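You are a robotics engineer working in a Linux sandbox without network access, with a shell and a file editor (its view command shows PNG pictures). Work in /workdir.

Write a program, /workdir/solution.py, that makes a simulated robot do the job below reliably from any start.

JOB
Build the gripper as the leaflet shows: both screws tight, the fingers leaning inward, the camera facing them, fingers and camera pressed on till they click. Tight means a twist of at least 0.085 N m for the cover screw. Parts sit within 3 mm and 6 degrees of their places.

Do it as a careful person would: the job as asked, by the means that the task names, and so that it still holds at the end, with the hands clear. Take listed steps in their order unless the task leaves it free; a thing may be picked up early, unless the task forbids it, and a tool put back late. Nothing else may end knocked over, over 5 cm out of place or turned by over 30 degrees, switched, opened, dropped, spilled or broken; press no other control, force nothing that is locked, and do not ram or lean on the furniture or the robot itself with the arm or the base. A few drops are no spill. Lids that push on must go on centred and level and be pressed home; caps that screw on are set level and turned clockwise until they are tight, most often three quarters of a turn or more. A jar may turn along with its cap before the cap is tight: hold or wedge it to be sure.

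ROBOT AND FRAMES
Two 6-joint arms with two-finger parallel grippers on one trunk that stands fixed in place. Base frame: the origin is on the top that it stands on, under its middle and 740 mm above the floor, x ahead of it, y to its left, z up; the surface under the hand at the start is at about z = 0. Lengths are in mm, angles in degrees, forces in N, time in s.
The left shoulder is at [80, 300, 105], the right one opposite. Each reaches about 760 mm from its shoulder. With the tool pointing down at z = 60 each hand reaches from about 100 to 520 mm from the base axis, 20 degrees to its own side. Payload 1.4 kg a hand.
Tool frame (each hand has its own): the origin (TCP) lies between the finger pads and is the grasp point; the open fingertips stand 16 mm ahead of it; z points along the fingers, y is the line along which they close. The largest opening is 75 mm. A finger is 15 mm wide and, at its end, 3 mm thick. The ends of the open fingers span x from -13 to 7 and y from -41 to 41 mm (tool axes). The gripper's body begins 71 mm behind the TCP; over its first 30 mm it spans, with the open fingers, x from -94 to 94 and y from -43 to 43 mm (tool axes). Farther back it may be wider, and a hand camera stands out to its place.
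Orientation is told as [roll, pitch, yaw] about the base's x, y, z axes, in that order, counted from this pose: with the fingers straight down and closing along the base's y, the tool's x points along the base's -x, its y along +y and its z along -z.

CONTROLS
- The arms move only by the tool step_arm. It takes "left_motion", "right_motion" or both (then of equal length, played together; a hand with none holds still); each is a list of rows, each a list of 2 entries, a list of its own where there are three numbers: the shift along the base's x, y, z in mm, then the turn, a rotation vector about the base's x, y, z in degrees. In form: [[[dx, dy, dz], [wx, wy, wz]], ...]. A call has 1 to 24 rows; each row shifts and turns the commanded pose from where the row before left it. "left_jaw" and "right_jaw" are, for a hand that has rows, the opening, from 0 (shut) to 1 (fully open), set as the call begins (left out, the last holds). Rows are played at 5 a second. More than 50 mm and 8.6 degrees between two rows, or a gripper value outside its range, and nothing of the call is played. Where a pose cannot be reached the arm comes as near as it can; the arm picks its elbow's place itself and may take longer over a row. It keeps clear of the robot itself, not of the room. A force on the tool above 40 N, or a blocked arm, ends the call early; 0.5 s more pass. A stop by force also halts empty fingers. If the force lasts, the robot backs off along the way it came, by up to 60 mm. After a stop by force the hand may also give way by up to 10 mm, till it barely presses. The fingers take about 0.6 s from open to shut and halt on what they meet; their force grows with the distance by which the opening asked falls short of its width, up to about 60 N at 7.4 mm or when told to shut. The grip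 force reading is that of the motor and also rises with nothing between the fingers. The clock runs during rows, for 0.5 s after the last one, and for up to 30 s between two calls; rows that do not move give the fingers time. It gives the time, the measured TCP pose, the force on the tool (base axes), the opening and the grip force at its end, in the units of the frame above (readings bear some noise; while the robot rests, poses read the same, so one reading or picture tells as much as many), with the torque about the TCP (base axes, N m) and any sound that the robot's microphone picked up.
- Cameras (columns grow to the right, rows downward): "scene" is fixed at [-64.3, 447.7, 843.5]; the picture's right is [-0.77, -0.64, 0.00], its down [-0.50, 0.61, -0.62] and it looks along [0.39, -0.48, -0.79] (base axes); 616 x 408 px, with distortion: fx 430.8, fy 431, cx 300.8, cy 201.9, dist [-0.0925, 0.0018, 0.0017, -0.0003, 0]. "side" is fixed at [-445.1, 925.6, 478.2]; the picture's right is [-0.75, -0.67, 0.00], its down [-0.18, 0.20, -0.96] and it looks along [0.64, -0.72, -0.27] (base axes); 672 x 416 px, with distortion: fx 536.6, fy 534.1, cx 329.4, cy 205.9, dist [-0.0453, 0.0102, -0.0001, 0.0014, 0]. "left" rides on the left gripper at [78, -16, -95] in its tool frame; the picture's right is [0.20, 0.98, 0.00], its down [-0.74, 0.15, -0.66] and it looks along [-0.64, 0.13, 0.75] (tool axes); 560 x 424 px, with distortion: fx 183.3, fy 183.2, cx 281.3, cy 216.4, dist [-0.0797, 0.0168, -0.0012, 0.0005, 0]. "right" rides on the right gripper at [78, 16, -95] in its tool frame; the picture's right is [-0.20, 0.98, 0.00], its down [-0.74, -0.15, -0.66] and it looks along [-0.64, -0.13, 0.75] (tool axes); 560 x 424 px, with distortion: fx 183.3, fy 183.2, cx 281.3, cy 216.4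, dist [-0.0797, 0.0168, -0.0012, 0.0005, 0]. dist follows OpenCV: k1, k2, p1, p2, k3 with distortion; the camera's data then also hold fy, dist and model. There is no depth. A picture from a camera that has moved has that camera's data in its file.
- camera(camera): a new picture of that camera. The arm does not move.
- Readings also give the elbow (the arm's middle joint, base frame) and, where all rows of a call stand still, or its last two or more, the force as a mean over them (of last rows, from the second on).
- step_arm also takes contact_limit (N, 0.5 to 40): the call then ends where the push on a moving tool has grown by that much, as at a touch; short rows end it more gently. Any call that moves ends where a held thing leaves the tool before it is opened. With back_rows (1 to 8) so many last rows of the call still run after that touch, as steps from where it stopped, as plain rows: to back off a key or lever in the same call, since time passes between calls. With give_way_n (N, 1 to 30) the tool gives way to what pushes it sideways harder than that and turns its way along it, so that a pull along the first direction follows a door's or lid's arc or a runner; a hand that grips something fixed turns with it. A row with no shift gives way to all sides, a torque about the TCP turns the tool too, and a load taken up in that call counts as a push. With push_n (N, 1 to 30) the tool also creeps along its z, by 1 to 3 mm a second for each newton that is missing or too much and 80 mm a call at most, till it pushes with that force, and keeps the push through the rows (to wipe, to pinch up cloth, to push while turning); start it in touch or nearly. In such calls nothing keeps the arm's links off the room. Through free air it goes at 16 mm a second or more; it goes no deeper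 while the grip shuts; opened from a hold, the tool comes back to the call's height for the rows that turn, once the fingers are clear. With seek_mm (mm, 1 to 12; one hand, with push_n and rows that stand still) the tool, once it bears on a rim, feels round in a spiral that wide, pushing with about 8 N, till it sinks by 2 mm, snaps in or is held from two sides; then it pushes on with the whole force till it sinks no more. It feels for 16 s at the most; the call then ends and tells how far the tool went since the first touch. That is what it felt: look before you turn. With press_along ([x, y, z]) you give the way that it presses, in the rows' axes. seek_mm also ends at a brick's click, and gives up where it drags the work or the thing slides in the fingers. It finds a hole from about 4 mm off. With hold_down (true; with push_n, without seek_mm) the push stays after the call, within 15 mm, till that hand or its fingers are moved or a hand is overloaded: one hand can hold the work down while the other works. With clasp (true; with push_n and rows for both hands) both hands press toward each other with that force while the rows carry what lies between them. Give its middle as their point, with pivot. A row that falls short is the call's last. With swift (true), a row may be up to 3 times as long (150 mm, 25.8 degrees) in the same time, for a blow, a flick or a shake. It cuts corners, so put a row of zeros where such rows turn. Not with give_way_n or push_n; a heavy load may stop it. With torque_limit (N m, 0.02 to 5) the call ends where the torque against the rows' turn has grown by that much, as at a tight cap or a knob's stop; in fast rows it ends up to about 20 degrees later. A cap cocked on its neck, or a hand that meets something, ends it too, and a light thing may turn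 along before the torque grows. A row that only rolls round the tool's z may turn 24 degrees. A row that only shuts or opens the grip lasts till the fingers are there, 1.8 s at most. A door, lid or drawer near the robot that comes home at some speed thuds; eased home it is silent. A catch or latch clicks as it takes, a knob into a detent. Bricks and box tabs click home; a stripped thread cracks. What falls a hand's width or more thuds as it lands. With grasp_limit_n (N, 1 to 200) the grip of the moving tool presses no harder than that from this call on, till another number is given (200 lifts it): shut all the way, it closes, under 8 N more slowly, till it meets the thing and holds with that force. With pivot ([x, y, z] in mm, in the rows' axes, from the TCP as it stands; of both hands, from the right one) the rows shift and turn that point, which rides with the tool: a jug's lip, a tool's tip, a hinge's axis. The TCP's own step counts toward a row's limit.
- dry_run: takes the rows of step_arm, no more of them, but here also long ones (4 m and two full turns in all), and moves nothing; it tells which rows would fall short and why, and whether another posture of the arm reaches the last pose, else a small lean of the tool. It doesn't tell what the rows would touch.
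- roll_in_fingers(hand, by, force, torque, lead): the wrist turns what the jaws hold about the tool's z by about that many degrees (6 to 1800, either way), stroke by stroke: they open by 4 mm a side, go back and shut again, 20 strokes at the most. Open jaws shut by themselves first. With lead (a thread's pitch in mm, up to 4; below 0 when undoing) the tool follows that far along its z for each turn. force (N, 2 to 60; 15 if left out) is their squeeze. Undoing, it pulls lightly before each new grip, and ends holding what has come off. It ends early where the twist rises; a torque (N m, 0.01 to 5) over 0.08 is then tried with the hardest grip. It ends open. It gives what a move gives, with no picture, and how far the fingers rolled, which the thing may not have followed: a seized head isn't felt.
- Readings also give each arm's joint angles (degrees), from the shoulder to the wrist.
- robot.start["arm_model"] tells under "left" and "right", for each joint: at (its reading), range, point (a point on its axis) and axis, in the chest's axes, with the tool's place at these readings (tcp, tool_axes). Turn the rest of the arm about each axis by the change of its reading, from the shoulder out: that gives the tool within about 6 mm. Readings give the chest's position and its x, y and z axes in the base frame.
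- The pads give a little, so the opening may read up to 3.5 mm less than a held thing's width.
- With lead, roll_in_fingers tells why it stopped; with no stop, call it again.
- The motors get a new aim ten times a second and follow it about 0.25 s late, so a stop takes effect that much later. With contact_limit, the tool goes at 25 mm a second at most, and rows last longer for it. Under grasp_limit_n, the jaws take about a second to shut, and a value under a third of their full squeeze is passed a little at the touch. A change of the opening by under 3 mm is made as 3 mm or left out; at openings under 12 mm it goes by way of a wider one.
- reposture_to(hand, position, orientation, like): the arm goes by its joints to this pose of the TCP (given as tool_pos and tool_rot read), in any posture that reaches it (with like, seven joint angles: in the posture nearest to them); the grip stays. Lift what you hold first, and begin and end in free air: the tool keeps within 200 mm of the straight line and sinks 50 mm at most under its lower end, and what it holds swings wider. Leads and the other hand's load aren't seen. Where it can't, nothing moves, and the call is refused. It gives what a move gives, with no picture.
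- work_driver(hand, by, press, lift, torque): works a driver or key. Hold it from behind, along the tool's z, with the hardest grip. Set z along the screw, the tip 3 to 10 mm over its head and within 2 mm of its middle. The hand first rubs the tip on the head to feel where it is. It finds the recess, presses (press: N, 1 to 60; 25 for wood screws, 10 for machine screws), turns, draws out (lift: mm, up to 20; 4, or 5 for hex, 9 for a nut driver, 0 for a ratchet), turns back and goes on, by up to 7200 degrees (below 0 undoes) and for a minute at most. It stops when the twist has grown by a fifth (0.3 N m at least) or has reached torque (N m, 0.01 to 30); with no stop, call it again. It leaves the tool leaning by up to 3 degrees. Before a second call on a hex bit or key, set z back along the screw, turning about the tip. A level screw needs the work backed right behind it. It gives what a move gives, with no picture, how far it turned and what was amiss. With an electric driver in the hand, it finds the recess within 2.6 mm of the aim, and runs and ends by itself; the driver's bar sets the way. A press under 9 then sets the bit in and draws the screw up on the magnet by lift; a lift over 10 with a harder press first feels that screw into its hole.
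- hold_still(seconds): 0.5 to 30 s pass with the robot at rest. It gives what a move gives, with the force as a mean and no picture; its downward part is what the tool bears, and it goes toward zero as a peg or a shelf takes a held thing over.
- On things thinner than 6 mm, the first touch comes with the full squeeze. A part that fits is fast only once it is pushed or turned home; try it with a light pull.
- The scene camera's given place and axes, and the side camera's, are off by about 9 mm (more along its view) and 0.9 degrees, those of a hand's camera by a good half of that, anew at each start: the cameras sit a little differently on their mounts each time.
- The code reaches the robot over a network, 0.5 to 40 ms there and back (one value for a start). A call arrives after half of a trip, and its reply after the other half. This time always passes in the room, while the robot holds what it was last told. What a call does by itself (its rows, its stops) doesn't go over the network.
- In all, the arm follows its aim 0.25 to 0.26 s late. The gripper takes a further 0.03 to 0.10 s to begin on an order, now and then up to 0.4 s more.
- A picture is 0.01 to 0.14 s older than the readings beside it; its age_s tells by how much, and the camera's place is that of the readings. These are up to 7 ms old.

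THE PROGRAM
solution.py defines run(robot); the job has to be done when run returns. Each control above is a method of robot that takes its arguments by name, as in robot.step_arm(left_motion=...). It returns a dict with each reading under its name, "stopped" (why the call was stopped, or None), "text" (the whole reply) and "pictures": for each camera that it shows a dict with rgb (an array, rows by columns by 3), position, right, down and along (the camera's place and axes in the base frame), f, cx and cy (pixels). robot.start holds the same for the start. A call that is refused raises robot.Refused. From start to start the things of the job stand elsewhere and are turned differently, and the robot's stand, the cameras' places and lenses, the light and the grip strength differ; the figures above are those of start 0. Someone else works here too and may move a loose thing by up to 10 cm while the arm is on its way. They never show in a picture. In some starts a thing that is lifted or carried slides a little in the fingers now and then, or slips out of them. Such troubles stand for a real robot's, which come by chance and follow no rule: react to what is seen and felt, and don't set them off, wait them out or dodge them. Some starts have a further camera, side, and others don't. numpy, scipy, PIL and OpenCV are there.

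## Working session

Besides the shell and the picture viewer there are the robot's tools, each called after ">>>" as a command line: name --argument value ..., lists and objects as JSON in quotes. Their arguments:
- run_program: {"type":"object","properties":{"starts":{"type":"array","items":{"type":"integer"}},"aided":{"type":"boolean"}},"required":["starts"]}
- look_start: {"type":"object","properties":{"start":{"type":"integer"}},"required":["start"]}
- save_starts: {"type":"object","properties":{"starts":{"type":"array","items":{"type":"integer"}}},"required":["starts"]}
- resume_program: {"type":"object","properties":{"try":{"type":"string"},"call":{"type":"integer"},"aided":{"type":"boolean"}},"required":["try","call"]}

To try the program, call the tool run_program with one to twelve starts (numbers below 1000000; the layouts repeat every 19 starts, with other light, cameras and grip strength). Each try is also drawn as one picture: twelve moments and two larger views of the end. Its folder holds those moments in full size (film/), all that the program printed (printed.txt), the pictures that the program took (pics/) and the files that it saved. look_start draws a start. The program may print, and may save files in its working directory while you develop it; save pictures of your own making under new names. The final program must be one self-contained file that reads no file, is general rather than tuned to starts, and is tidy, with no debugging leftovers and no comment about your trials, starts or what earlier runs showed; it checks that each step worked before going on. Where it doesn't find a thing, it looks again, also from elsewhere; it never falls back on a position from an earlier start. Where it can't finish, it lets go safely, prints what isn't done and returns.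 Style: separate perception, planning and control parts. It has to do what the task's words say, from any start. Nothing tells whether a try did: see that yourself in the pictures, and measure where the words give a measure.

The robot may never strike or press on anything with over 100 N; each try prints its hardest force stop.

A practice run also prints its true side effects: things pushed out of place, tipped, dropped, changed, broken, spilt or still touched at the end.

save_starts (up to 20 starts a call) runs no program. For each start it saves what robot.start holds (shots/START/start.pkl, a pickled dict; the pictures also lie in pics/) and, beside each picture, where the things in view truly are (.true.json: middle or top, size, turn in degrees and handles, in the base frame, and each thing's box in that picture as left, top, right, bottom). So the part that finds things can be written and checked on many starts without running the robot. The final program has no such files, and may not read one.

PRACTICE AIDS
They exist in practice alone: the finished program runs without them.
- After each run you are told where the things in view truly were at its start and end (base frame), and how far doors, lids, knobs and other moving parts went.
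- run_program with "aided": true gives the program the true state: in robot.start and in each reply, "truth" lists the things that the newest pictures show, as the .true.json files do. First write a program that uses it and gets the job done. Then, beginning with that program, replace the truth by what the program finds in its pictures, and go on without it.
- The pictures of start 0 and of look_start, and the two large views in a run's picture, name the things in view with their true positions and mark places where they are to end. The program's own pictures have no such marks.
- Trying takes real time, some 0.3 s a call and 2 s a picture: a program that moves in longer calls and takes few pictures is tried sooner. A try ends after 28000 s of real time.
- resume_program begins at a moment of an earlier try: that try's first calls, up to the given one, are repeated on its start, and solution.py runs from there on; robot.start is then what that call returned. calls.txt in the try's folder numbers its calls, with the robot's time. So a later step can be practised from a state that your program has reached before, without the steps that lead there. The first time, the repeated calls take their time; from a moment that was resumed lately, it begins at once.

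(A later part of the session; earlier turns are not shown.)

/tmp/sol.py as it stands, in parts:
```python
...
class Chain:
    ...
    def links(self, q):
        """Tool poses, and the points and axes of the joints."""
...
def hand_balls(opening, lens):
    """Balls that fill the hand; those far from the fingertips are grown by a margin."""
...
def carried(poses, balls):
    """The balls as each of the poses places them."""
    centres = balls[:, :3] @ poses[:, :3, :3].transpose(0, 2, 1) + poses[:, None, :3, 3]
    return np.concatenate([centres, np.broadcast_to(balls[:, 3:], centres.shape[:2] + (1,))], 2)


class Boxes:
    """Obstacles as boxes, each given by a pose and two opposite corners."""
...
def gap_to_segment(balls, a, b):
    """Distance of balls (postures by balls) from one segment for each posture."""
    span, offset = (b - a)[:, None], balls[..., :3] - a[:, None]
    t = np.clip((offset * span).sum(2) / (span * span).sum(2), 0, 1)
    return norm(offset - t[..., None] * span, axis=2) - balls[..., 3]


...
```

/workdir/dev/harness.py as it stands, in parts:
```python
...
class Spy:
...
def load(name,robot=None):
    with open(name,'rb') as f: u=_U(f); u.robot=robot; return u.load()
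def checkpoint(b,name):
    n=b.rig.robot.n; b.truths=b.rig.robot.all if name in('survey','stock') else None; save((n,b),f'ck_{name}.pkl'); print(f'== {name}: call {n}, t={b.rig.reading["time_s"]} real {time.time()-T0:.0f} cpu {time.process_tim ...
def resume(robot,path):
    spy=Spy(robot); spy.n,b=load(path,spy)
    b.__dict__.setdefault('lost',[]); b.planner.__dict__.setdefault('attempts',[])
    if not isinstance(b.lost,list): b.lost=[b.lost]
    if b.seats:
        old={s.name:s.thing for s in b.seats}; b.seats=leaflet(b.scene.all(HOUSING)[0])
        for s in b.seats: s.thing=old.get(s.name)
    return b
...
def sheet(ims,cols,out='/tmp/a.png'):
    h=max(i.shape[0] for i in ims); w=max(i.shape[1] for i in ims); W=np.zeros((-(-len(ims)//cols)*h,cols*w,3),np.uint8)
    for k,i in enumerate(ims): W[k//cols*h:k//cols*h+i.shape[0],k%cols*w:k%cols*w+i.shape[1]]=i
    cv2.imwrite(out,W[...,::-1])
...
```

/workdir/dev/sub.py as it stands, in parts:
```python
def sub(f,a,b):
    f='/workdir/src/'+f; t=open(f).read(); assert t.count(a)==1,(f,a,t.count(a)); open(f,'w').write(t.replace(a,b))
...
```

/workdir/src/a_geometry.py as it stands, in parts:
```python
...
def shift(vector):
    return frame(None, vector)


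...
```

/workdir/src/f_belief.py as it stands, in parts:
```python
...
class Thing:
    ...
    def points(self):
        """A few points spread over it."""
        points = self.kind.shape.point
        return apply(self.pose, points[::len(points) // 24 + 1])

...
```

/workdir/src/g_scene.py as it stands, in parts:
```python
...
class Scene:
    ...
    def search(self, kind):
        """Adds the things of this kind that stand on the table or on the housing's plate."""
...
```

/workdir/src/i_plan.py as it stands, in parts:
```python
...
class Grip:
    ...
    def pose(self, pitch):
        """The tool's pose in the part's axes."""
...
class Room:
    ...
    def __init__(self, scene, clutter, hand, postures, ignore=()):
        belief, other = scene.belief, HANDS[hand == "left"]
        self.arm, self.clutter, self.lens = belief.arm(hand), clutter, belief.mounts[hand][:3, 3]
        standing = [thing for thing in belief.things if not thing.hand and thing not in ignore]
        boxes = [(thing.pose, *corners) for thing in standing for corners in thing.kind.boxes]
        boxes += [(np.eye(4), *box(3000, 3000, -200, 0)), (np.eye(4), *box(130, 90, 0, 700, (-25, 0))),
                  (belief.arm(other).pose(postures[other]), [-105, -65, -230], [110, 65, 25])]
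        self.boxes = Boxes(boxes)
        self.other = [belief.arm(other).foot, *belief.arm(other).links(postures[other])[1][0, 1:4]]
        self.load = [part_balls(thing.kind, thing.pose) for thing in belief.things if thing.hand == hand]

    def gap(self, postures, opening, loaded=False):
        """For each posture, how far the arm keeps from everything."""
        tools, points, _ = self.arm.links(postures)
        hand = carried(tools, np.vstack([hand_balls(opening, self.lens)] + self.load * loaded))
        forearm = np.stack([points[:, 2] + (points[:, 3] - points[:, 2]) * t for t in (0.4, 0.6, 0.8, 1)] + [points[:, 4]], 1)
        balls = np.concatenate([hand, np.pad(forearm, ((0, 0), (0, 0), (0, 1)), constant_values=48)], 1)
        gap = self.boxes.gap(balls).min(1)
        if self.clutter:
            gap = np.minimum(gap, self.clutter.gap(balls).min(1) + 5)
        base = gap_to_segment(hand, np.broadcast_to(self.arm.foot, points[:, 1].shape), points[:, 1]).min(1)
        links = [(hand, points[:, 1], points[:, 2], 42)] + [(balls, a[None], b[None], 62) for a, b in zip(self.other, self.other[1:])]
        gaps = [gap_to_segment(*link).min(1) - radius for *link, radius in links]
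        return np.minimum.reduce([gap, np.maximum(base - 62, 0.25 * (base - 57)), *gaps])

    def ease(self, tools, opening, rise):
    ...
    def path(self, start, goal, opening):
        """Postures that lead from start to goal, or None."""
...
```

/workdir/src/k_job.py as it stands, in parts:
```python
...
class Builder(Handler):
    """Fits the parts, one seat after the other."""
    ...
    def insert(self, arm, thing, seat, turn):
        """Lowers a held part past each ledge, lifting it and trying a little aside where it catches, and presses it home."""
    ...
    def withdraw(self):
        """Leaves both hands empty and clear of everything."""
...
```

```bash
cd /workdir; cat dev/env.py dev/harness.py dev/pl.py dev/t26.py; cat solution.py; ls runs | tail -12; ls runs/036_start4 | head -20
```

```text
import glob as _g
for _f in sorted(_g.glob('/workdir/src/*.py'))+['/workdir/dev/harness.py']: exec(compile(open(_f).read(),_f,'exec'))
TRUE_NAME={'motor':'gripper motor','pinion':'drive pinion','toothed slide':'toothed slide','finger':'gripper finger','fingertip':'fingertip','screw':'cover screw','camera':'wrist camera','cover':'slotted cover','camera post':'camera post','tool holder':'tool holder','key':'t-handle hex key'}
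def true_pose(kind,t):
    return upright(*t['centre'][:2],t['foot_top_z'][0],t['yaw'])@shift(-kind.shape.middle*[1,1,0])
def all_truth(D):
    T={}
    for L in [D['start'].get('truth')]+[e.get('truth') for e in D['log']]:
        for t in L or []: T[(t['name'],tuple(t['centre']))]=t
    return list(T.values())
"dev harness: exec'd after the src files"
import pickle,time,os,json,sys
np.set_printoptions(suppress=True,linewidth=170,precision=2)
T0=time.time()
class Spy:
    "counts calls, keeps truth"
    def __init__(s,robot,n=0): s._r=robot; s.wait={}; s.n=n; s.start=robot.start; s.Refused=robot.Refused; s.truth=None; s.all=[(0,robot.start.get('truth') or [])] if robot.start else []
    def __getattr__(s,k):
        f=getattr(s._r,k)
        def g(**a):
            t0=time.time(); r=f(**a); s.n+=1; s.wait[k]=round(s.wait.get(k,0)+time.time()-t0,1)
            odd={k:v for k,v in r.items() if v and not k.startswith(('left_','right_','left joints','right joints','chest','text','truth','time_s','pictures','taken'))}
            if odd: print('  !',s.n,odd)
            if r.get('truth'):
                s.truth=r['truth']; s.all.append((s.n,r['truth']))
            return r
        return g
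def _shared():
    S={k:v for k,v in globals().items() if isinstance(v,(Kind,type)) and k[0].isalpha() and getattr(v,'__module__',None)==Kind.__module__}
    return S
class _P(pickle.Pickler):
    def persistent_id(s,o):
        if isinstance(o,Spy): return 'robot'
        if isinstance(o,(Kind,type)):
            for k,v in s.sh.items():
                if v is o: return k
    def reducer_override(s,o):
        if isinstance(o,Picture):
            d=dict(o.__dict__); d['rgb']=d['rgb'].astype(np.uint8); d['_maps']={}
            return object.__new__,(Picture,),d
        return NotImplemented
class _U(pickle.Unpickler):
    def persistent_load(s,k): return s.robot if k=='robot' else globals()[k]
def _set(self,d): self.__dict__.update(d); self.rgb=self.rgb.astype(np.float32)
Picture.__setstate__=_set
def save(o,name):
    with open(name,'wb') as f: p=_P(f); p.sh=_shared(); p.dump(o)
def load(name,robot=None):
    with open(name,'rb') as f: u=_U(f); u.robot=robot; return u.load()
def checkpoint(b,name):
    n=b.rig.robot.n; b.truths=b.rig.robot.all if name in('survey','stock') else None; save((n,b),f'ck_{name}.pkl'); print(f'== {name}: call {n}, t={b.rig.reading["time_s"]} real {time.time()-T0:.0f} cpu {time.process_time():.0f} wait {b.rig.robot.wait}')
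def resume(robot,path):
    spy=Spy(robot); spy.n,b=load(path,spy)
    b.__dict__.setdefault('lost',[]); b.planner.__dict__.setdefault('attempts',[])
    if not isinstance(b.lost,list): b.lost=[b.lost]
    if b.seats:
        old={s.name:s.thing for s in b.seats}; b.seats=leaflet(b.scene.all(HOUSING)[0])
        for s in b.seats: s.thing=old.get(s.name)
    return b
def overlay(b,picture,things,centre=None,half=45,size=450,draw=True):
    "zoomed crop with believed outlines"
    B=b.belief; B.aim(picture)
    c=apply(B.seen(things[0],picture)[0],things[0].kind.shape.middle) if centre is None else apply(picture.view,centre)
    uv=picture.project(c); r=half*picture.focal[0]/c[2]; k=size/(2*r)
    M=np.array([[k,0,size/2-k*uv[0]],[0,k,size/2-k*uv[1]]])
    im=cv2.warpAffine((255*(picture.rgb/255)**.7).astype(np.uint8),M,(size,size),flags=cv2.INTER_CUBIC)
    for i,t in enumerate(things if draw else []):
        o=Outline(picture,t.kind.shape,B.seen(t,picture)[0],b.scene.occluders(picture,t))
        for p in o.pixel@M[:,:2].T+M[:,2]: cv2.circle(im,tuple(np.round(p*8).astype(int)),6,[(255,0,0),(0,255,0),(255,255,0),(255,0,255)][i%4],-1,cv2.LINE_AA,3)
    return im
def sheet(ims,cols,out='/tmp/a.png'):
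    h=max(i.shape[0] for i in ims); w=max(i.shape[1] for i in ims); W=np.zeros((-(-len(ims)//cols)*h,cols*w,3),np.uint8)
    for k,i in enumerate(ims): W[k//cols*h:k//cols*h+i.shape[0],k%cols*w:k%cols*w+i.shape[1]]=i
    cv2.imwrite(out,W[...,::-1])
def sd(b,thing,other):
    p,s=b.belief.relative(thing,other,b.rig.postures); return np.sqrt(np.diag(s@b.belief.cov@s.T))
def _f(x):
    if isinstance(x,Grip): return f"G({yaw_of(x.base):.0f},w{x.width},lip{x.lip:.0f})"
    if isinstance(x,(float,np.floating)): return f'{x:.2f}'
    if isinstance(x,np.ndarray): return '['+' '.join(_f(v) for v in x)+']'
    if isinstance(x,(list,tuple)): return '('+','.join(_f(v) for v in x)+')'
    return str(x)
def log(*a): print(*map(_f,a),flush=True)
SNAPS=[]
def snap(b,things,half=None):
    SNAPS.append(overlay(b,b.picture,things,half=half or things[0].kind.shape.radius+15,size=330))
    k=(len(SNAPS)-1)//12; sheet(SNAPS[12*k:],4,f'ov{k}.png')
def truly(b,kind):
    H=upright(*b.scene.all(HOUSING)[0].pose[:2,3],0,yaw_of(b.scene.all(HOUSING)[0].pose))
    log('truth',[(as_step(inv(H)@true_pose(kind,t))[[0,1,2,5]],{k:v for k,v in t.items() if k not in('name','centre','yaw','size','foot_top_z','box')}) for t in b.rig.robot.truth or [] if t['name']==TRUE_NAME[kind.name]])

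def truth_of(b,thing):
    "true minus believed middle (base axes), yaw, tilt true/believed"
    P=b.belief.located(thing,b.rig.postures)[0]; c=apply(P,thing.kind.shape.middle)
    T=[t for t in b.rig.robot.truth or [] if t['name']==TRUE_NAME[thing.kind.name]]
    if not T: return 'T-'
    t=min(T,key=lambda t:norm(np.array(t['centre'])-c)); d=np.array(t['centre'])-c
    dy=wrap(t['yaw']-yaw_of(P),thing.kind.period) if thing.kind.period else 0
    return f"T[{d[0]:.1f} {d[1]:.1f} {d[2]:.1f} y{dy:.0f} t{t['tilt']}/{angle_between(P[:3,2],EZ):.0f}]"
from ev import *
def plan(b,seat,limit=5):
    S=b.scene; P=b.planner; turns=seat.kind.likenesses; txt=seat.name.replace('first ','1').replace('second ','2')[:7]+':'; P.attempts=[]
    for k in range(limit):
        things=[t for t in S.all(seat.kind) if not t.fitted]
        places=seat.place@shift([0,0,seat.drop])@turns
        m=P.choose(things,places,seat.ledges[0]-seat.drop+12)
        if not m.thing: txt+='!!!'; m.thing=things[0]; break
        txt+=f'{m.hold.hand[0]}{m.merit:.2f}'+('>' if m.spot is not None else ''); P.attempts.append(m.hold)
        if m.spot is None: break
        end=seat.kind.toppled(m.spot[2:3,:3])[0]; a=angle_between(end,m.spot[2,:3])
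        if a>2: txt+=f'({a:.0f}:{angle_between(end,EZ):.0f})'
        R=levelling(m.spot[:3,:3]@end)@m.spot[:3,:3]; L=seat.kind.lying(end); c=apply(m.spot,seat.kind.shape.middle)
        m.thing.pose=frame(R@L[:3,:3].T,[*c[:2],0])@L
    else: txt+='???'
    return m.thing,txt
if __name__=='__main__':
  for s in sys.argv[1:]:
    t0=time.time(); n,b=load(f'/tmp/st{s}.pkl'); S=b.scene; TR=truths(b); P=b.planner; b.seats=leaflet(S.housing)
    for t in TR:
        if t['name']=='cover screw' and min(norm(th.pose[:2,3]-t['centre'][:2]) for th in S.all(SCREW))>8: S.belief.add(SCREW,true_pose(SCREW,t),np.eye(6))
    out=[]
    for seat in b.seats:
        thing,txt=plan(b,seat)
        thing.pose=seat.place; thing.fitted=True; seat.thing=thing
        if seat.kind is SCREW:
            thing.pose=thing.pose@shift([0,0,-THREAD]); h,tools=P.stroke(thing,thing.pose); txt+=f'[{h and h[0]}{len(tools)}]'
        out.append(txt)
    print(s,S.housing.pose[:2,3].round(),*out,round(time.time()-t0),flush=True)
from env import *
import re
D=load('../runs/036_start4/dry.pkl'); B=load('../runs/036_start4/B.pkl'); arm=B.arm('right'); lens=B.mounts['right'][:3,3]; hb=hand_balls(75,lens)
rows=[]
for text,q,g,U,ib,T in D:
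    m=re.search(r"\(row (\d+): the arm would meet",text)
    if m:
        k=int(m[1])-2
        if k<1: continue
        ok=0
    elif 'every' in text: k=len(q)-1; ok=1
    else: continue
    tools,pts,_=arm.links(q[k]); c=carried(tools,hb)[0,ib[k]]
    rows.append((ok,tuple(hb[ib[k],:3].round()),g[k-1],g[k],U[k],q[k][[0,1,2,3,4]],c[:3]-arm.foot))
for r in sorted(rows,key=lambda r:(r[0],r[1],r[3])): log(r[0],np.array(r[1]).astype(int),*r[2:5],r[5].round().astype(int),r[6].round().astype(int))
import sys; sys.path.insert(0,'/workdir/dev')
from env import *
def run(robot):
    B=Belief(robot.start); ch=B.chains['right']; arm=B.arm('right'); lens=B.mounts['right'][:3,3]; rng=np.random.default_rng(0)
    P0=read_pose(robot.start,'right'); out=[]; t0=time.time()
    while len(out)<120 and time.time()-t0<150:
        a=rng.uniform(-40,100); R=tool_axes(a+rng.uniform(-120,120),rng.choice([-42,-35,-28,-20,-10,2,20,38]))
        d=np.array([np.cos(np.radians(a)),np.sin(np.radians(a)),0]); z=rng.uniform(10,40)
        T=np.array([frame(R,ch.foot+d*r+z*EZ) for r in np.arange(260,60,-5)])
        q,room=ch.solve(T); tools,pts,_=arm.links(q); hb=hand_balls(75,lens)
        G=gap_to_segment(carried(tools,hb),np.broadcast_to(arm.foot,pts[:,1].shape),pts[:,1]); g=G.min(1)
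        U=gap_to_segment(carried(tools,hb),pts[:,1],pts[:,2]).min(1)
        k=np.flatnonzero((g<95)&(g>15)&(room>1))
        if len(k)<8 or g[k[0]]<80 or g[k[-1]]>48: continue
        k=k[:20]; way=[P0,shift([0,0,60])@T[k[0]],*T[k]]
        rows=[[(b[:3,3]-a[:3,3]).tolist(),rotvec(b[:3,:3]@a[:3,:3].T).tolist()] for a,b in zip(way,way[1:])]
        r=robot.dry_run(right_motion=rows)
        if len(out)<4: print(r['text'])
        out.append((r['text'],q[k],g[k],U[k],G[k].argmin(1),T[k]))
    save(out,'dry.pkl'); save(B,'B.pkl'); print(len(out),time.time()-t0)
032_start1
032_start3
032_start6
033_start0
033_start18
033_start2
033_start4
033_start5
033_start8
034_start107
035_start0
036_start4
B.pkl
calls.txt
dry.pkl
film
film.png
pics
printed.txt
solution.py
```

```bash
cd /workdir/dev; cat > t27.py <<'EOF'
from env import *
import re
from scipy.optimize import minimize
D=load('../runs/036_start4/dry.pkl'); B=load('../runs/036_start4/B.pkl'); arm=B.arm('right'); lens=B.mounts['right'][:3,3]; hb=hand_balls(75,lens)
print(arm.foot, arm.point[:3], B.chains['right'].foot)
OK=[];BAD=[]
for text,q,g,U,ib,T in D:
    m=re.search(r"\(row (\d+): the arm would meet",text)
    if m:
        k=int(m[1])-3
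        OK+=list(q[:max(k,0)]); BAD.append((q[max(k,0)],k))
    elif 'every' in text: OK+=list(q)
    else: print(text[:200])
print(len(OK),len(BAD))
print(set(re.sub(r'\d+','#',d[0]) [:200] for d in D[:20]))
import matplotlib; matplotlib.use('Agg'); import matplotlib.pyplot as plt
fig,ax=plt.subplots(2,3,figsize=(18,12))
C=carried(arm.links(np.array(OK))[0],hb).reshape(-1,4); C[:,:3]-=arm.foot
from matplotlib.patches import Circle
for a,(z0,z1) in zip(ax.ravel(),[(0,25),(25,50),(50,70),(70,90),(90,120),(120,160)]):
    zc=(z0+z1)/2
    for c in C[(np.abs(C[:,2]-zc)<C[:,3])&(norm(C[:,:2],axis=1)<170)]:
        a.add_patch(Circle(c[:2],np.sqrt(c[3]**2-(c[2]-zc)**2),color='g',alpha=.2,lw=0))
    a.set_xlim(-170,170); a.set_ylim(-170,170); a.set_title(str(zc)); a.grid(); a.set_aspect(1)
plt.tight_layout(); plt.savefig('/tmp/a.png',dpi=65)
EOF
OMP_NUM_THREADS=1 python t27.py
```

```text
[  59.9 -300.     0. ] [[  59.36 -300.     57.89]
 [  78.77 -299.8    99.07]
 [ 185.51 -299.1   340.53]] [  59.9 -300.     0. ]
right hand would fall short: row 1, 9, 10, 11, 12, 13 (row 1: joint 4 at its end (1 is at the shoulder); short by 90.0 mm and 25.0 degrees; no clear posture reaches the last pose from here)
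right hand would fall short: row 1, 10, 11, 12, 13 (row 1: joint 4 at its end (1 is at the shoulder); short by 151.0 mm and 26.0 degrees; no clear posture reaches the last pose from here)
right hand would fall short: row 1, 7, 8, 9, 10, 11, 12, 13 (row 1: joint 4 at its end (1 is at the shoulder); short by 123.0 mm and 24.0 degrees; no clear posture reaches the last pose from here)
835 116
{"right hand would fall short: row #, #, #, #, #, #, #, #, #, #, #, # (row #: the arm would meet the robot's body; short by #.# mm and #.# degrees; no clear posture reaches the last pose from here)", "right hand would fall short: row #, #, #, #, #, #, #, #, #, #, #, #, #, # (row #: the arm would meet the robot's body; short by #.# mm and #.# degrees; no clear posture reaches the last pose from here", "right hand would fall short: row #, #, #, #, #, #, # (row #: the arm would meet the robot's body; short by #.# mm and #.# degrees; no clear posture reaches the last pose from here)", "right hand would fall short: row #, #, #, # (row #: the arm would meet the robot's body; short by #.# mm and #.# degrees; no clear posture reaches the last pose from here)", "right hand would fall short: row #, #, #, #, #, #, #, #, # (row #: the arm would meet the robot's body; short by #.# mm and #.# degrees; no clear posture reaches the last pose from here)", "right hand would fall short: row #, #, #, #, #, #, # (row #: the arm would meet the robot's body; short by #.# mm and #.# degrees; no clear posture reaches the last pose from here; it does with the to", "right hand would fall short: row #, #, #, #, #, #, #, #, #, #, #, #, #, #, #, #, #, #, # (row #: the arm would meet the robot's body; short by #.# mm and #.# degrees; no clear posture reaches the last", "right hand would fall short: row #, #, #, #, #,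 #, #, # (row #: the arm would meet the robot's body; short by #.# mm and #.# degrees; no clear posture reaches the last pose from here; it does with the", "right hand would fall short: row #, #, #, #, #, # (row #: the arm would meet the robot's body; short by #.# mm and #.# degrees; no clear posture reaches the last pose from here; it does with the tool ", "right hand would fall short: row #, #, #, #, #, #, #, #, #, # (row #: the arm would meet the robot's body; short by #.# mm and #.# degrees; no clear posture reaches the last pose from here; it does wi", "right hand would fall short: row #, #, #, # (row #: the arm would meet the robot's body; short by #.# mm and #.# degrees; no clear posture reaches the last pose from here; it does with the tool turned", "right hand would fall short: row #, #, #, #, #, #, #, #, # (row #: the arm would meet the robot's body; short by #.# mm and #.# degrees; no clear posture reaches the last pose from here; it does with ", "right hand would fall short: row #, #, #, #, #, # (row #: the arm would meet the robot's body; short by #.# mm and #.# degrees; no clear posture reaches the last pose from here)", "right hand would fall short: row #, #, #, #, # (row #: the arm would meet the robot's body; short by #.# mm and #.# degrees; no clear posture reaches the last pose from here)", "right hand would fall short: row #, #, #, #, #, #, #, #, #, #, #, #, #, #, #, #, #, #, #, # (row #: the arm would meet the robot's body; short by #.# mm and #.# degrees; no clear posture reaches the l", 'every row is in reach'}Traceback (most recent call last):
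  File "/workdir/dev/t27.py", line 16, in <module>
    import matplotlib; matplotlib.use('Agg'); import matplotlib.pyplot as plt
    ^^^^^^^^^^^^^^^^^
ModuleNotFoundError: No module named 'matplotlib'
```

```bash
cd /workdir/dev; python - <<'EOF'
s=open('t27.py').read()
s=s[:s.index('print(set(')]+'''
C=carried(arm.links(np.array(OK))[0],hb).reshape(-1,4); C[:,:3]-=arm.foot
Bd=carried(arm.links(np.array([b for b,k in BAD if k>0]))[0],hb); Bd[...,:3]-=arm.foot
ims=[]
for zc in (10,30,50,70,90,110,130,160):
    im=np.full((400,400,3),255,np.uint8)
    def px(c): return (int(200-c[1]*1.2),int(200-c[0]*1.2))
    for arr,col in ((Bd.reshape(-1,4),(255,120,120)),(C,(0,160,0))):
      for c in arr[(np.abs(arr[:,2]-zc)<arr[:,3])]:
        cv2.circle(im,px(c),int(1.2*np.sqrt(c[3]**2-(c[2]-zc)**2)),col,-1)
    for r in (50,75,100): cv2.circle(im,(200,200),int(1.2*r),(0,0,0),1)
    cv2.putText(im,str(zc),(5,20),0,.7,(0,0,255),2); ims.append(im)
sheet(ims,4)
'''
s=s.replace("else: print(text[:200])","else: pass")
open('t27.py','w').write(s)
EOF
OMP_NUM_THREADS=1 python t27.py
```

```text
[  59.9 -300.     0. ] [[  59.36 -300.     57.89]
 [  78.77 -299.8    99.07]
 [ 185.51 -299.1   340.53]] [  59.9 -300.     0. ]
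835 116
```

View /tmp/a.png

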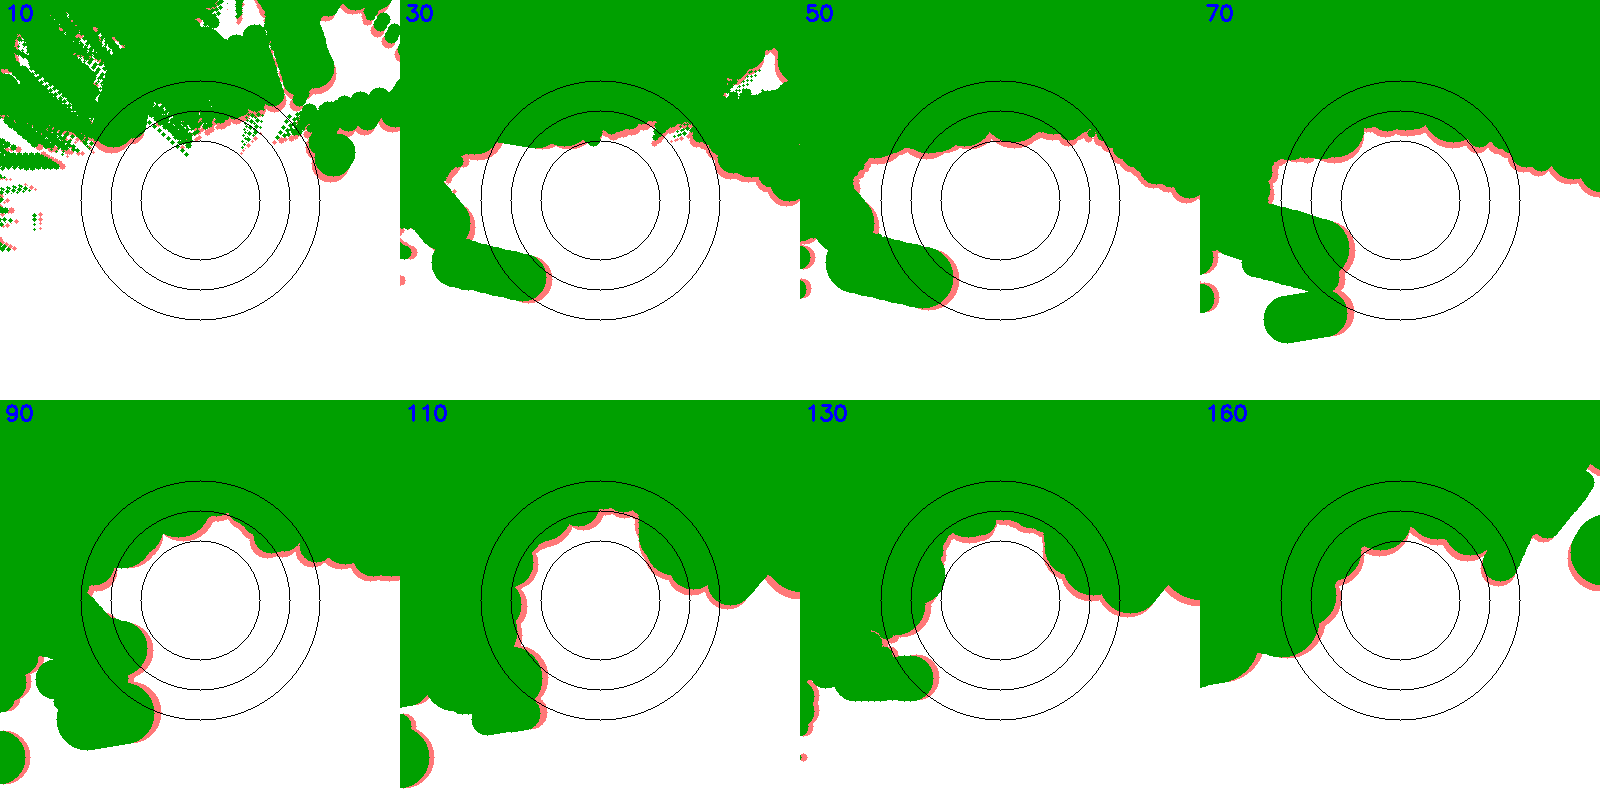

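```bash
cd /workdir/dev; python - <<'EOF'
s=open('t27.py').read()
s=s[:s.index('C=carried')]+'''
Q=np.array(OK+[b for b,k in BAD if k>0]); y=np.arange(len(Q))<len(OK)
tools,pts,_=arm.links(Q); H=carried(tools,hb)
base=gap_to_segment(H,np.broadcast_to(arm.foot,pts[:,1].shape),pts[:,1]).min(1); up=gap_to_segment(H,pts[:,1],pts[:,2]).min(1)
def gap(p):
    bx=Boxes([(shift(arm.foot),*box(*p[0:2],0,p[2])),(shift(arm.foot),*box(*p[3:5],0,p[5]))])
    return np.minimum.reduce([bx.gap(H).min(1)-p[6],base-p[7],up-p[8]])
def cost(p):
    g=gap(p); return (np.maximum(g[~y]+1,0)**1.5).sum()*1.5+np.maximum(-g[y],0).sum()
from scipy.optimize import minimize
for p in ([72,200,20,72,120,60,15,50,38],[80,210,40,72,140,60,10,50,38]):
    r=minimize(cost,p,method='Powell',options=dict(maxfev=1500)); g=gap(r.x); print(r.x,r.fun); print(np.percentile(g[~y],[0,10,50,75,90,97,100]),np.percentile(g[y],[0,3,10,25]))
for p in ([72,200,45,72,140,62,18,52,40],):
    g=gap(p); print(np.percentile(g[~y],[0,10,50,75,90,97,100]),np.percentile(g[y],[0,3,10,25]))
'''
open('t28.py','w').write(s)
EOF
OMP_NUM_THREADS=1 python t28.py
```

```text
[  59.9 -300.     0. ] [[  59.36 -300.     57.89]
 [  78.77 -299.8    99.07]
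 [ 185.51 -299.1   340.53]] [  59.9 -300.     0. ]
835 116
[   52.58   215.38    36.5  -1179.33   120.      60.      13.91    50.72    37.15] 753.3802223139713
[-27.47 -11.55  -3.88  -0.03   1.76   4.61   6.3 ] [-22.45  -7.43  -1.52   5.1 ]
[ 55.84 220.76  40.05  67.96 107.64  55.11  10.14  50.27  37.6 ] 743.5912115827684
[-25.54 -11.11  -4.1    0.4    2.13   3.61   5.96] [-21.01  -6.92  -1.72   5.38]
[-28.36 -17.88  -9.36  -2.9   -0.43   1.3    1.91] [-29.21 -16.25  -8.71   0.05]
```

```bash
cd /workdir/dev; cat sub.py; python - <<'EOF'
from sub import *
sub('i_plan.py','''                  (belief.arm(other).pose(postures[other]), [-105, -65, -230], [110, 65, 25])]
''','''                  (belief.arm(other).pose(postures[other]), [-105, -65, -230], [110, 65, 25])]
        boxes += [(shift(belief.arm(side).foot), *box(98, width, 0, top)) for side in HANDS for width, top in ((236, 56), (150, 74))]
''')
sub('i_plan.py','''        base = gap_to_segment(hand, np.broadcast_to(self.arm.foot, points[:, 1].shape), points[:, 1]).min(1)
        links = [(hand, points[:, 1], points[:, 2], 42)] + [(balls, a[None], b[None], 62) for a, b in zip(self.other, self.other[1:])]
        gaps = [gap_to_segment(*link).min(1) - radius for *link, radius in links]
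        return np.minimum.reduce([gap, np.maximum(base - 62, 0.25 * (base - 57)), *gaps])
''','''        links = [(hand, self.arm.foot[None], points[:, 1], 54), (hand, points[:, 1], points[:, 2], 42)]
        links += [(balls, a[None], b[None], 62) for a, b in zip(self.other, self.other[1:])]
        return np.minimum.reduce([gap] + [gap_to_segment(*link).min(1) - radius for *link, radius in links])
''')
EOF
ls /tmp/st*.pkl; (OMP_NUM_THREADS=1 python pl.py 0 4 18 8 1 2 3 5 6 7 > /tmp/p1.txt 2>&1 &  OMP_NUM_THREADS=1 python pl.py 9 10 11 12 13 14 15 16 17 > /tmp/p2.txt 2>&1; wait); cat /tmp/p1.txt /tmp/p2.txt
```

```text
def sub(f,a,b):
    f='/workdir/src/'+f; t=open(f).read(); assert t.count(a)==1,(f,a,t.count(a)); open(f,'w').write(t.replace(a,b))
def between(f,a,z,b):
    "replace from a up to (not including) z; z=None: to the end"
    f='/workdir/src/'+f; t=open(f).read(); assert t.count(a)==1,(f,a,t.count(a)); i=t.index(a); j=len(t) if z is None else t.index(z,i+len(a)); open(f,'w').write(t[:i]+b+t[j:])
/tmp/st0.pkl
/tmp/st1.pkl
/tmp/st10.pkl
/tmp/st11.pkl
/tmp/st12.pkl
/tmp/st13.pkl
/tmp/st14.pkl
/tmp/st15.pkl
/tmp/st16.pkl
/tmp/st17.pkl
/tmp/st18.pkl
/tmp/st2.pkl
/tmp/st3.pkl
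/tmp/st4.pkl
/tmp/st5.pkl
/tmp/st6.pkl
/tmp/st7.pkl
/tmp/st8.pkl
/tmp/st9.pkl
0 [330.  20.] motor:l0.71 pinion:r0.83 1slide:l0.97 2slide:l0.97 cover:l0.97 1screw:r0.97[l24] 2screw:r0.31[l24] 1finger:r0.97 2finger:l0.97 1finger:r0.90 2finger:r0.90 camera :r0.90 camera:l0.27>r0.78 15
4 [380.  21.] motor:r0.70 pinion:r0.83 1slide:l0.90 2slide:l0.39>l0.97 cover:l0.97 1screw:l0.90[l19] 2screw:r0.97[l24] 1finger:l0.79 2finger:r0.28>l0.54 1finger:r0.90 2finger:l0.79 camera :r0.65 camera:r0.20>r0.78 18
18 [330. -80.] motor:r0.71 pinion:r0.83 1slide:l0.43 2slide:r0.97 cover:l0.90 1screw:r0.97[r24] 2screw:r0.50[r24] 1finger:r0.97 2finger:l0.78 1finger:r0.97 2finger:r0.11>l0.90 camera :r0.83 camera:r0.90 14
8 [379. 122.] motor:l0.71 pinion:l0.83 1slide:l0.97 2slide:l0.88 cover:l0.97 1screw:l0.97[l24] 2screw:r0.13[l24] 1finger:r0.35 2finger:r0.12>l0.97 1finger:l0.97 2finger:l0.31>l0.97 camera :l0.68 camera:r0.36>l0.90 13
1 [380.  21.] motor:l0.71 pinion:r0.83 1slide:l0.90 2slide:l0.97 cover:l0.90 1screw:l0.90[l15] 2screw:r0.97[l24] 1finger:r0.97 2finger:r0.90 1finger:r0.88 2finger:r0.78 camera :r0.60 camera:r0.78 14
2 [330. -80.] motor:r0.71 pinion:l0.82 1slide:r0.97 2slide:l0.97 cover:l0.90 1screw:r0.97[r24] 2screw:r0.97[r24] 1finger:r0.72 2finger:r0.97 1finger:r0.90 2finger:r0.90 camera :r0.90 camera:l0.68 19
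3 [380.  70.] motor:l0.71 pinion:l0.82 1slide:l0.97 2slide:l0.97 cover:l0.97 1screw:l0.97[l24] 2screw:r0.90[l24] 1finger:r0.90 2finger:l0.88 1finger:r0.78 2finger:l0.78 camera :r0.30>l0.90 camera:r0.31>l0.78 19
5 [380. 121.] motor:l0.70 pinion:l0.83 1slide:l0.97 2slide:l0.97 cover:l0.90 1screw:l0.97[l24] 2screw:l0.97[l24] 1finger:l0.97 2finger:l0.78 1finger:l0.97 2finger:r0.35>l0.97 camera :l0.68 camera:r0.59 16
6 [231.  70.] motor:l0.71 pinion:l0.82 1slide:l0.97 2slide:l0.97 cover:l0.97 1screw:r0.97[l24] 2screw:l0.88[l24] 1finger:r0.97 2finger:r0.90 1finger:r0.90 2finger:r0.50 camera :r0.90 camera:l0.90 19
7 [380.  20.] motor:l0.71 pinion:l0.81 1slide:l0.97 2slide:l0.97 cover:l0.97 1screw:l0.90[l22] 2screw:l0.90[l24] 1finger:l0.36>l0.90 2finger:l0.90 1finger:r0.78 2finger:r0.78 camera :l0.50 camera:r0.31>r0.78 14
9 [379.  20.] motor:l0.71 pinion:l0.83 1slide:l0.90 2slide:l0.32>l0.97 cover:l0.90 1screw:r0.90[l21] 2screw:l0.90[l24] 1finger:r0.90 2finger:r0.35>r0.66 1finger:r0.90 2finger:r0.68 camera :r0.90 camera:r0.78 15
10 [330. -30.] motor:r0.70 pinion:l0.83 1slide:l0.90 2slide:r0.78 cover:l0.97 1screw:r0.97[r24] 2screw:l0.97[l24] 1finger:r0.97 2finger:l0.90 1finger:l0.90 2finger:r0.90 camera :r0.90 camera:r0.36>r0.90 19
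11 [381. 120.] motor:l0.71 pinion:l0.83 1slide:l0.97 2slide:l0.80 cover:l0.97 1screw:l0.97[l24] 2screw:r0.90[l24] 1finger:l0.97 2finger:l0.97 1finger:l0.90 2finger:l0.90 camera :l0.59 camera:l0.90 14
12 [379. 121.] motor:l0.71 pinion:l0.83 1slide:l0.97 2slide:l0.97 cover:l0.97 1screw:l0.97[l24] 2screw:l0.97[l24] 1finger:l0.97 2finger:r0.39>l0.97 1finger:l0.90 2finger:r0.68 camera :l0.68 camera:l0.90 18
13 [379.  70.] motor:l0.55 pinion:r0.59 1slide:l0.97 2slide:l0.97 cover:l0.97 1screw:l0.97[l24] 2screw:r0.78[l24] 1finger:l0.97 2finger:r0.78 1finger:l0.90 2finger:r0.68 camera :l0.78 camera:l0.90 16
14 [381.  20.] motor:l0.71 pinion:r0.83 1slide:r0.97 2slide:l0.97 cover:l0.97 1screw:l0.97[l21] 2screw:r0.97[l24] 1finger:r0.97 2finger:r0.90 1finger:r0.90 2finger:l0.90 camera :r0.76 camera:r0.78 19
15 [380.  70.] motor:r0.70 pinion:l0.83 1slide:l0.97 2slide:l0.97 cover:l0.97 1screw:l0.97[l24] 2screw:r0.90[l24] 1finger:r0.39>l0.97 2finger:r0.78 1finger:l0.90 2finger:l0.78 camera :r0.36>l0.90 camera:l0.78 18
16 [380. -30.] motor:l0.71 pinion:l0.83 1slide:l0.90 2slide:r0.97 cover:l0.90 1screw:r0.97[r24] 2screw:r0.97[r24] 1finger:r0.97 2finger:l0.97 1finger:r0.90 2finger:l0.78 camera :r0.75 camera:r0.33>r0.82 19
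17 [379. 121.] motor:l0.71 pinion:l0.83 1slide:l0.97 2slide:l0.97 cover:l0.97 1screw:l0.97[l24] 2screw:l0.97[l24] 1finger:l0.97 2finger:r0.59 1finger:l0.90 2finger:r0.68 camera :l0.42 camera:l0.34 19
```

```bash
cd /workdir; cat >> dev/harness.py <<'EOF'
def drive(robot,job,ck=None):
    "run job(b) with the log in a file; print only the gist"
    import contextlib,traceback
    with open('log.txt','w',buffering=1) as f, contextlib.redirect_stdout(f):
        b=resume(robot,ck) if ck else Builder(Spy(robot))
        try: job(b); print('* FINISHED')
        except Exception as e:
            print('*',repr(e)); traceback.print_exc(file=f)
            try: checkpoint(b,'end')
            except Exception: pass
        b.withdraw()
    L=open('log.txt').read().split('\n'); names=tuple(s.name+':' for s in b.seats)
    print('\n'.join([l[:150] for l in L if l.startswith(names+('*','The ','SLID','hunt','recognised'))][:40])); print([l for l in L if l.startswith('==')][-1:])
EOF
cat > solution.py <<'EOF'
import sys; sys.path.insert(0,'/workdir/dev')
from env import *
def run(robot):
    drive(robot,Builder.build)
EOF
```

```text
(no output)
```

>>> run_program --starts '[5]' --aided true

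```text
start 5: the program ran to its end; ended at 1267 s after 732 calls; force stops 0; side effects: grip tip0 is still touched; picture: runs/037_start5/film.png
truly, at the start (base frame, mm): gripper motor middle [513.0, 58.0, 19.0], turned -103.0 degrees; drive pinion middle [516.0, 225.0, 5.0], turned 94.0 degrees; toothed slide middle [207.0, 246.0, 14.0], turned -34.0 degrees; toothed slide middle [466.0, 228.0, 14.0], turned -83.0 degrees; slotted cover middle [458.0, 448.0, 8.0], turned 86.0 degrees; fingertip middle [547.0, -190.0, 12.0], turned -90.0 degrees; fingertip middle [298.0, -24.0, 12.0], turned 150.0 degrees; camera post middle [438.0, -99.0, 47.0], turned -88.0 degrees; cover screw middle [255.0, -34.0, 9.0], turned 178.0 degrees; cover screw middle [522.0, 158.0, 9.0], turned 130.0 degrees; gripper finger middle [191.0, 4.0, 30.0], turned -113.0 degrees; gripper finger middle [281.0, -192.0, 30.0], turned 98.0 degrees; wrist camera middle [401.0, -229.0, 17.0], turned -139.0 degrees; t-handle hex key middle [440.0, -146.0, 57.0], turned -88.0 degrees; tool holder middle [438.0, -84.0, 13.0], turned -88.0 degrees; filament spool middle [665.0, -350.0, 31.0], turned -71.0 degrees
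truly, at the end (base frame, mm): gripper motor middle [380.0, 120.0, 43.0], turned -90.0 degrees; drive pinion middle [380.0, 120.0, 57.0], turned -178.0 degrees; toothed slide middle [387.0, 133.0, 66.0], turned 90.0 degrees; toothed slide middle [372.0, 106.0, 66.0], turned -90.0 degrees; slotted cover middle [380.0, 120.0, 71.0], turned -90.0 degrees; fingertip middle [283.0, 359.0, 166.0], turned 105.0 degrees; fingertip middle [380.0, 102.0, 125.0], turned -90.0 degrees; camera post middle [438.0, -99.0, 47.0], turned -88.0 degrees; cover screw middle [412.0, 120.0, 64.0], turned 28.0 degrees; gripper finger middle [380.0, 90.0, 98.0], turned -90.0 degrees; gripper finger middle [380.0, 149.0, 98.0], turned 91.0 degrees; wrist camera middle [401.0, -229.0, 17.0], turned -139.0 degrees; t-handle hex key middle [440.0, -146.0, 57.0], turned -88.0 degrees; tool holder middle [438.0, -84.0, 13.0], turned -88.0 degrees; filament spool middle [665.0, -350.0, 31.0], turned -71.0 degrees; parts bin middle [655.0, 470.0, 63.0], turned -90.0 degrees
recognised pinion 0.41 False [0.00 -0.00 1.00] [516.73 225.98 4.62]
pinion: it is not where it was
hunt pinion [516.19 226.38 10.00] 4 ((0.26,(552.00,280.00,-0.00)))
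recognised pinion 0.37 True [0.01 -0.00 1.00] [551.31 281.07 5.37]
SLID 0.99 1.30 [1.98 -0.31 -0.58 -0.05 -0.60 -0.20]
SLID 0.78 1.26 [-0.45 -0.05 0.10 -0.08 -3.86 0.01]
SLID 1.02 1.19 [0.80 0.12 -4.10 2.19 12.75 -2.03]
second fingertip: the right arm fell short: stopped in row 22 (right hand): the held thing left the tool; the commanded pose is now the measured one
The fingertip has slipped out of the fingers.
hunt fingertip [199.49 -16.27 10.00] 4 ((0.69,(-39.00,-124.00,11.00)))
recognised fingertip 0.72 True [0.04 -1.00 -0.00] [-30.44 -126.65 12.01]
second fingertip: the left arm cannot reach that far
second fingertip: no clear way for the right arm
second fingertip: the left arm cannot reach that far
second fingertip: there is no room to set the fingertip down
second fingertip: there is no room to set the fingertip down
second fingertip: there is no room to set the fingertip down
second fingertip: there is no room to set the fingertip down
second fingertip: there is no room to set the fingertip down
second fingertip: there is no room to set the fingertip down
second fingertip: there is no room to set the fingertip down
second fingertip: there is no room to set the fingertip down
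* Hopeless('the second fingertip could not be fitted')
["== end: call 727, t=1254.0 real 1553 cpu 91 wait {'step_arm': 1322.9, 'camera': 142.4}"]
```

```bash
cd /workdir/runs/037_start5; cut -c1-210 log.txt | grep -v '^tried\|^relaxed\|^twists' | sed -n '1,30p;/== firstfingertip/,$p'
```

```text
housing left ((0.95,0.81),(0.91,0.77),(0.91,0.74))
housing right ((0.89,0.70),(0.89,0.64))
== survey: call 48, t=89.0 real 90 cpu 5 wait {'step_arm': 61.7, 'camera': 24.3}
== stock: call 48, t=89.0 real 111 cpu 26 wait {'step_arm': 61.7, 'camera': 24.3}
motor 0.70 left G(-90,w40,lip0) 0.90 [-0.00 -0.00 1.00] 1 False
over (0.84,0.77) False T[-0.3 -1.0 -0.0 y0 t0/0]
lifted [-0.01 -1.35 1.42 -0.44 0.04 0.03] (0.68) 39.00 T[-0.5 -0.9 -0.4 y-0 t0/0]
arrived (0.92,0.75) [-0.62 -1.73 36.46] 39.00 T[-0.6 -0.2 0.2 y-0 t1/1]
pushed 0 [0.46 0.61 13.44] [-0.41 -0.21 3.04] ()
left (0.96,0.82) [0.06 0.05 0.40 0.03 0.02 -0.09] T[-0.2 -0.7 -0.7 y-0 t0/0]
== motor: call 75, t=140.6 real 155 cpu 28 wait {'step_arm': 97.8, 'camera': 30.9}
recognised pinion 0.41 False [0.00 -0.00 1.00] [516.73 225.98 4.62]
examined True T[-0.3 -1.5 -0.0 y-0 t0/0]
pinion 0.97 left G(75,w27.4,lip0) 0.97 [0.00 -0.01 1.00] 0 False
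inspect pinion left 0
inspect pinion left 0
inspect pinion left 0
pinion: it is not where it was
hunt pinion [516.19 226.38 10.00] 4 ((0.26,(552.00,280.00,-0.00)))
recognised pinion 0.37 True [0.01 -0.00 1.00] [551.31 281.07 5.37]
examined True T[-0.4 -2.7 -0.5 y-0 t0/0]
pinion 0.90 left G(-75,w27.4,lip0) 0.90 [0.00 -0.00 1.00] 2 False
over (0.79,0.78) False T[-0.6 -4.5 -0.4 y-0 t0/0]
lifted [-0.20 0.62 -0.59 -0.25 -0.06 0.42] (0.77) 25.70 T[0.1 -1.8 -1.1 y-0 t0/0]
arrived (0.94,0.88,0.71) [-0.41 -1.02 18.92] 25.70 T[0.6 -0.1 -1.1 y-0 t1/1]
pushed 8.00 [0.60 -0.73 -0.52] [0.18 -0.13 6.96] ()
left (0.94,0.73) [0.20 0.07 0.10 0.01 0.01 0.05] T[0.6 -0.6 -0.3 y-0 t0/0]
== pinion: call 144, t=270.7 real 295 cpu 41 wait {'step_arm': 201.2, 'camera': 54.9}
first slide 0.97 left G(0,w12,lip0) 0.97 [0.00 0.00 1.00] 0 False
over (0.82,0.93) False T[-0.6 -2.2 0.0 y-1 t0/0]
== firstfingertip: call 651, t=1108.5 real 1383 cpu 67 wait {'step_arm': 1190.8, 'camera': 128.2}
second fingertip 0.25 right G(0,w18,lip0) 0.90 [0.00 0.00 1.00] None ([270.00 0.00],[0.00 0.00 1.00])
over (None,0.98) False T[-1.7 -2.4 0.5 y-1 t0/0]
lifted [-0.21 -0.01 -2.29 -0.01 0.03 0.00] (0.80) 16.40 T[-0.7 -2.4 -0.1 y0 t1/0]
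  ! 670 {'stopped': 'stopped in row 22 (right hand): the held thing left the tool; the commanded pose is now the measured one', 'heard': 'thud', 'stopped in row 22 (right hand)': 'the held thing left the tool; 
second fingertip: the right arm fell short: stopped in row 22 (right hand): the held thing left the tool; the commanded pose is now the measured one
The fingertip has slipped out of the fingers.
hunt fingertip [199.49 -16.27 10.00] 4 ((0.69,(-39.00,-124.00,11.00)))
recognised fingertip 0.72 True [0.04 -1.00 -0.00] [-30.44 -126.65 12.01]
examined True T[-0.7 0.6 -3.0 y-1 t90/90]
second fingertip 0.08 left G(90,w14,lip3) -0.08 [0.04 -1.00 -0.00] 0 False
second fingertip: the left arm cannot reach that far
second fingertip 0.08 right G(90,w14,lip3) -0.08 [0.04 -1.00 -0.00] 0 False
second fingertip: no clear way for the right arm
second fingertip 0.08 left G(-90,w14,lip3) -0.08 [0.04 -1.00 -0.00] 0 False
over (None,0.87) False T[1.5 1.5 -3.0 y-0 t90/90]
lifted [-0.00 2.70 -0.42 0.20 0.00 -0.00] (None) 12.50 T[1.2 0.1 -3.5 y-0 t90/90]
second fingertip: the left arm cannot reach that far
second fingertip: there is no room to set the fingertip down
second fingertip: there is no room to set the fingertip down
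second fingertip: there is no room to set the fingertip down
second fingertip: there is no room to set the fingertip down
second fingertip: there is no room to set the fingertip down
second fingertip: there is no room to set the fingertip down
second fingertip: there is no room to set the fingertip down
second fingertip: there is no room to set the fingertip down
* Hopeless('the second fingertip could not be fitted')
Traceback (most recent call last):
  File "/workdir/dev/harness.py", line 95, in drive
    try: job(b); print('* FINISHED')
         ~~~^^^
  File "/workdir/src/k_job.py", line 274, in build
    self.persist(self.fit, seat)
    ~~~~~~~~~~~~^^^^^^^^^^^^^^^^
  File "/workdir/src/k_job.py", line 288, in persist
    raise Hopeless(f"the {seat.name} could not be fitted")
env.Hopeless: the second fingertip could not be fitted
== end: call 727, t=1254.0 real 1553 cpu 91 wait {'step_arm': 1322.9, 'camera': 142.4}
there is no room to set the fingertip down
there is no room to set the fingertip down
```

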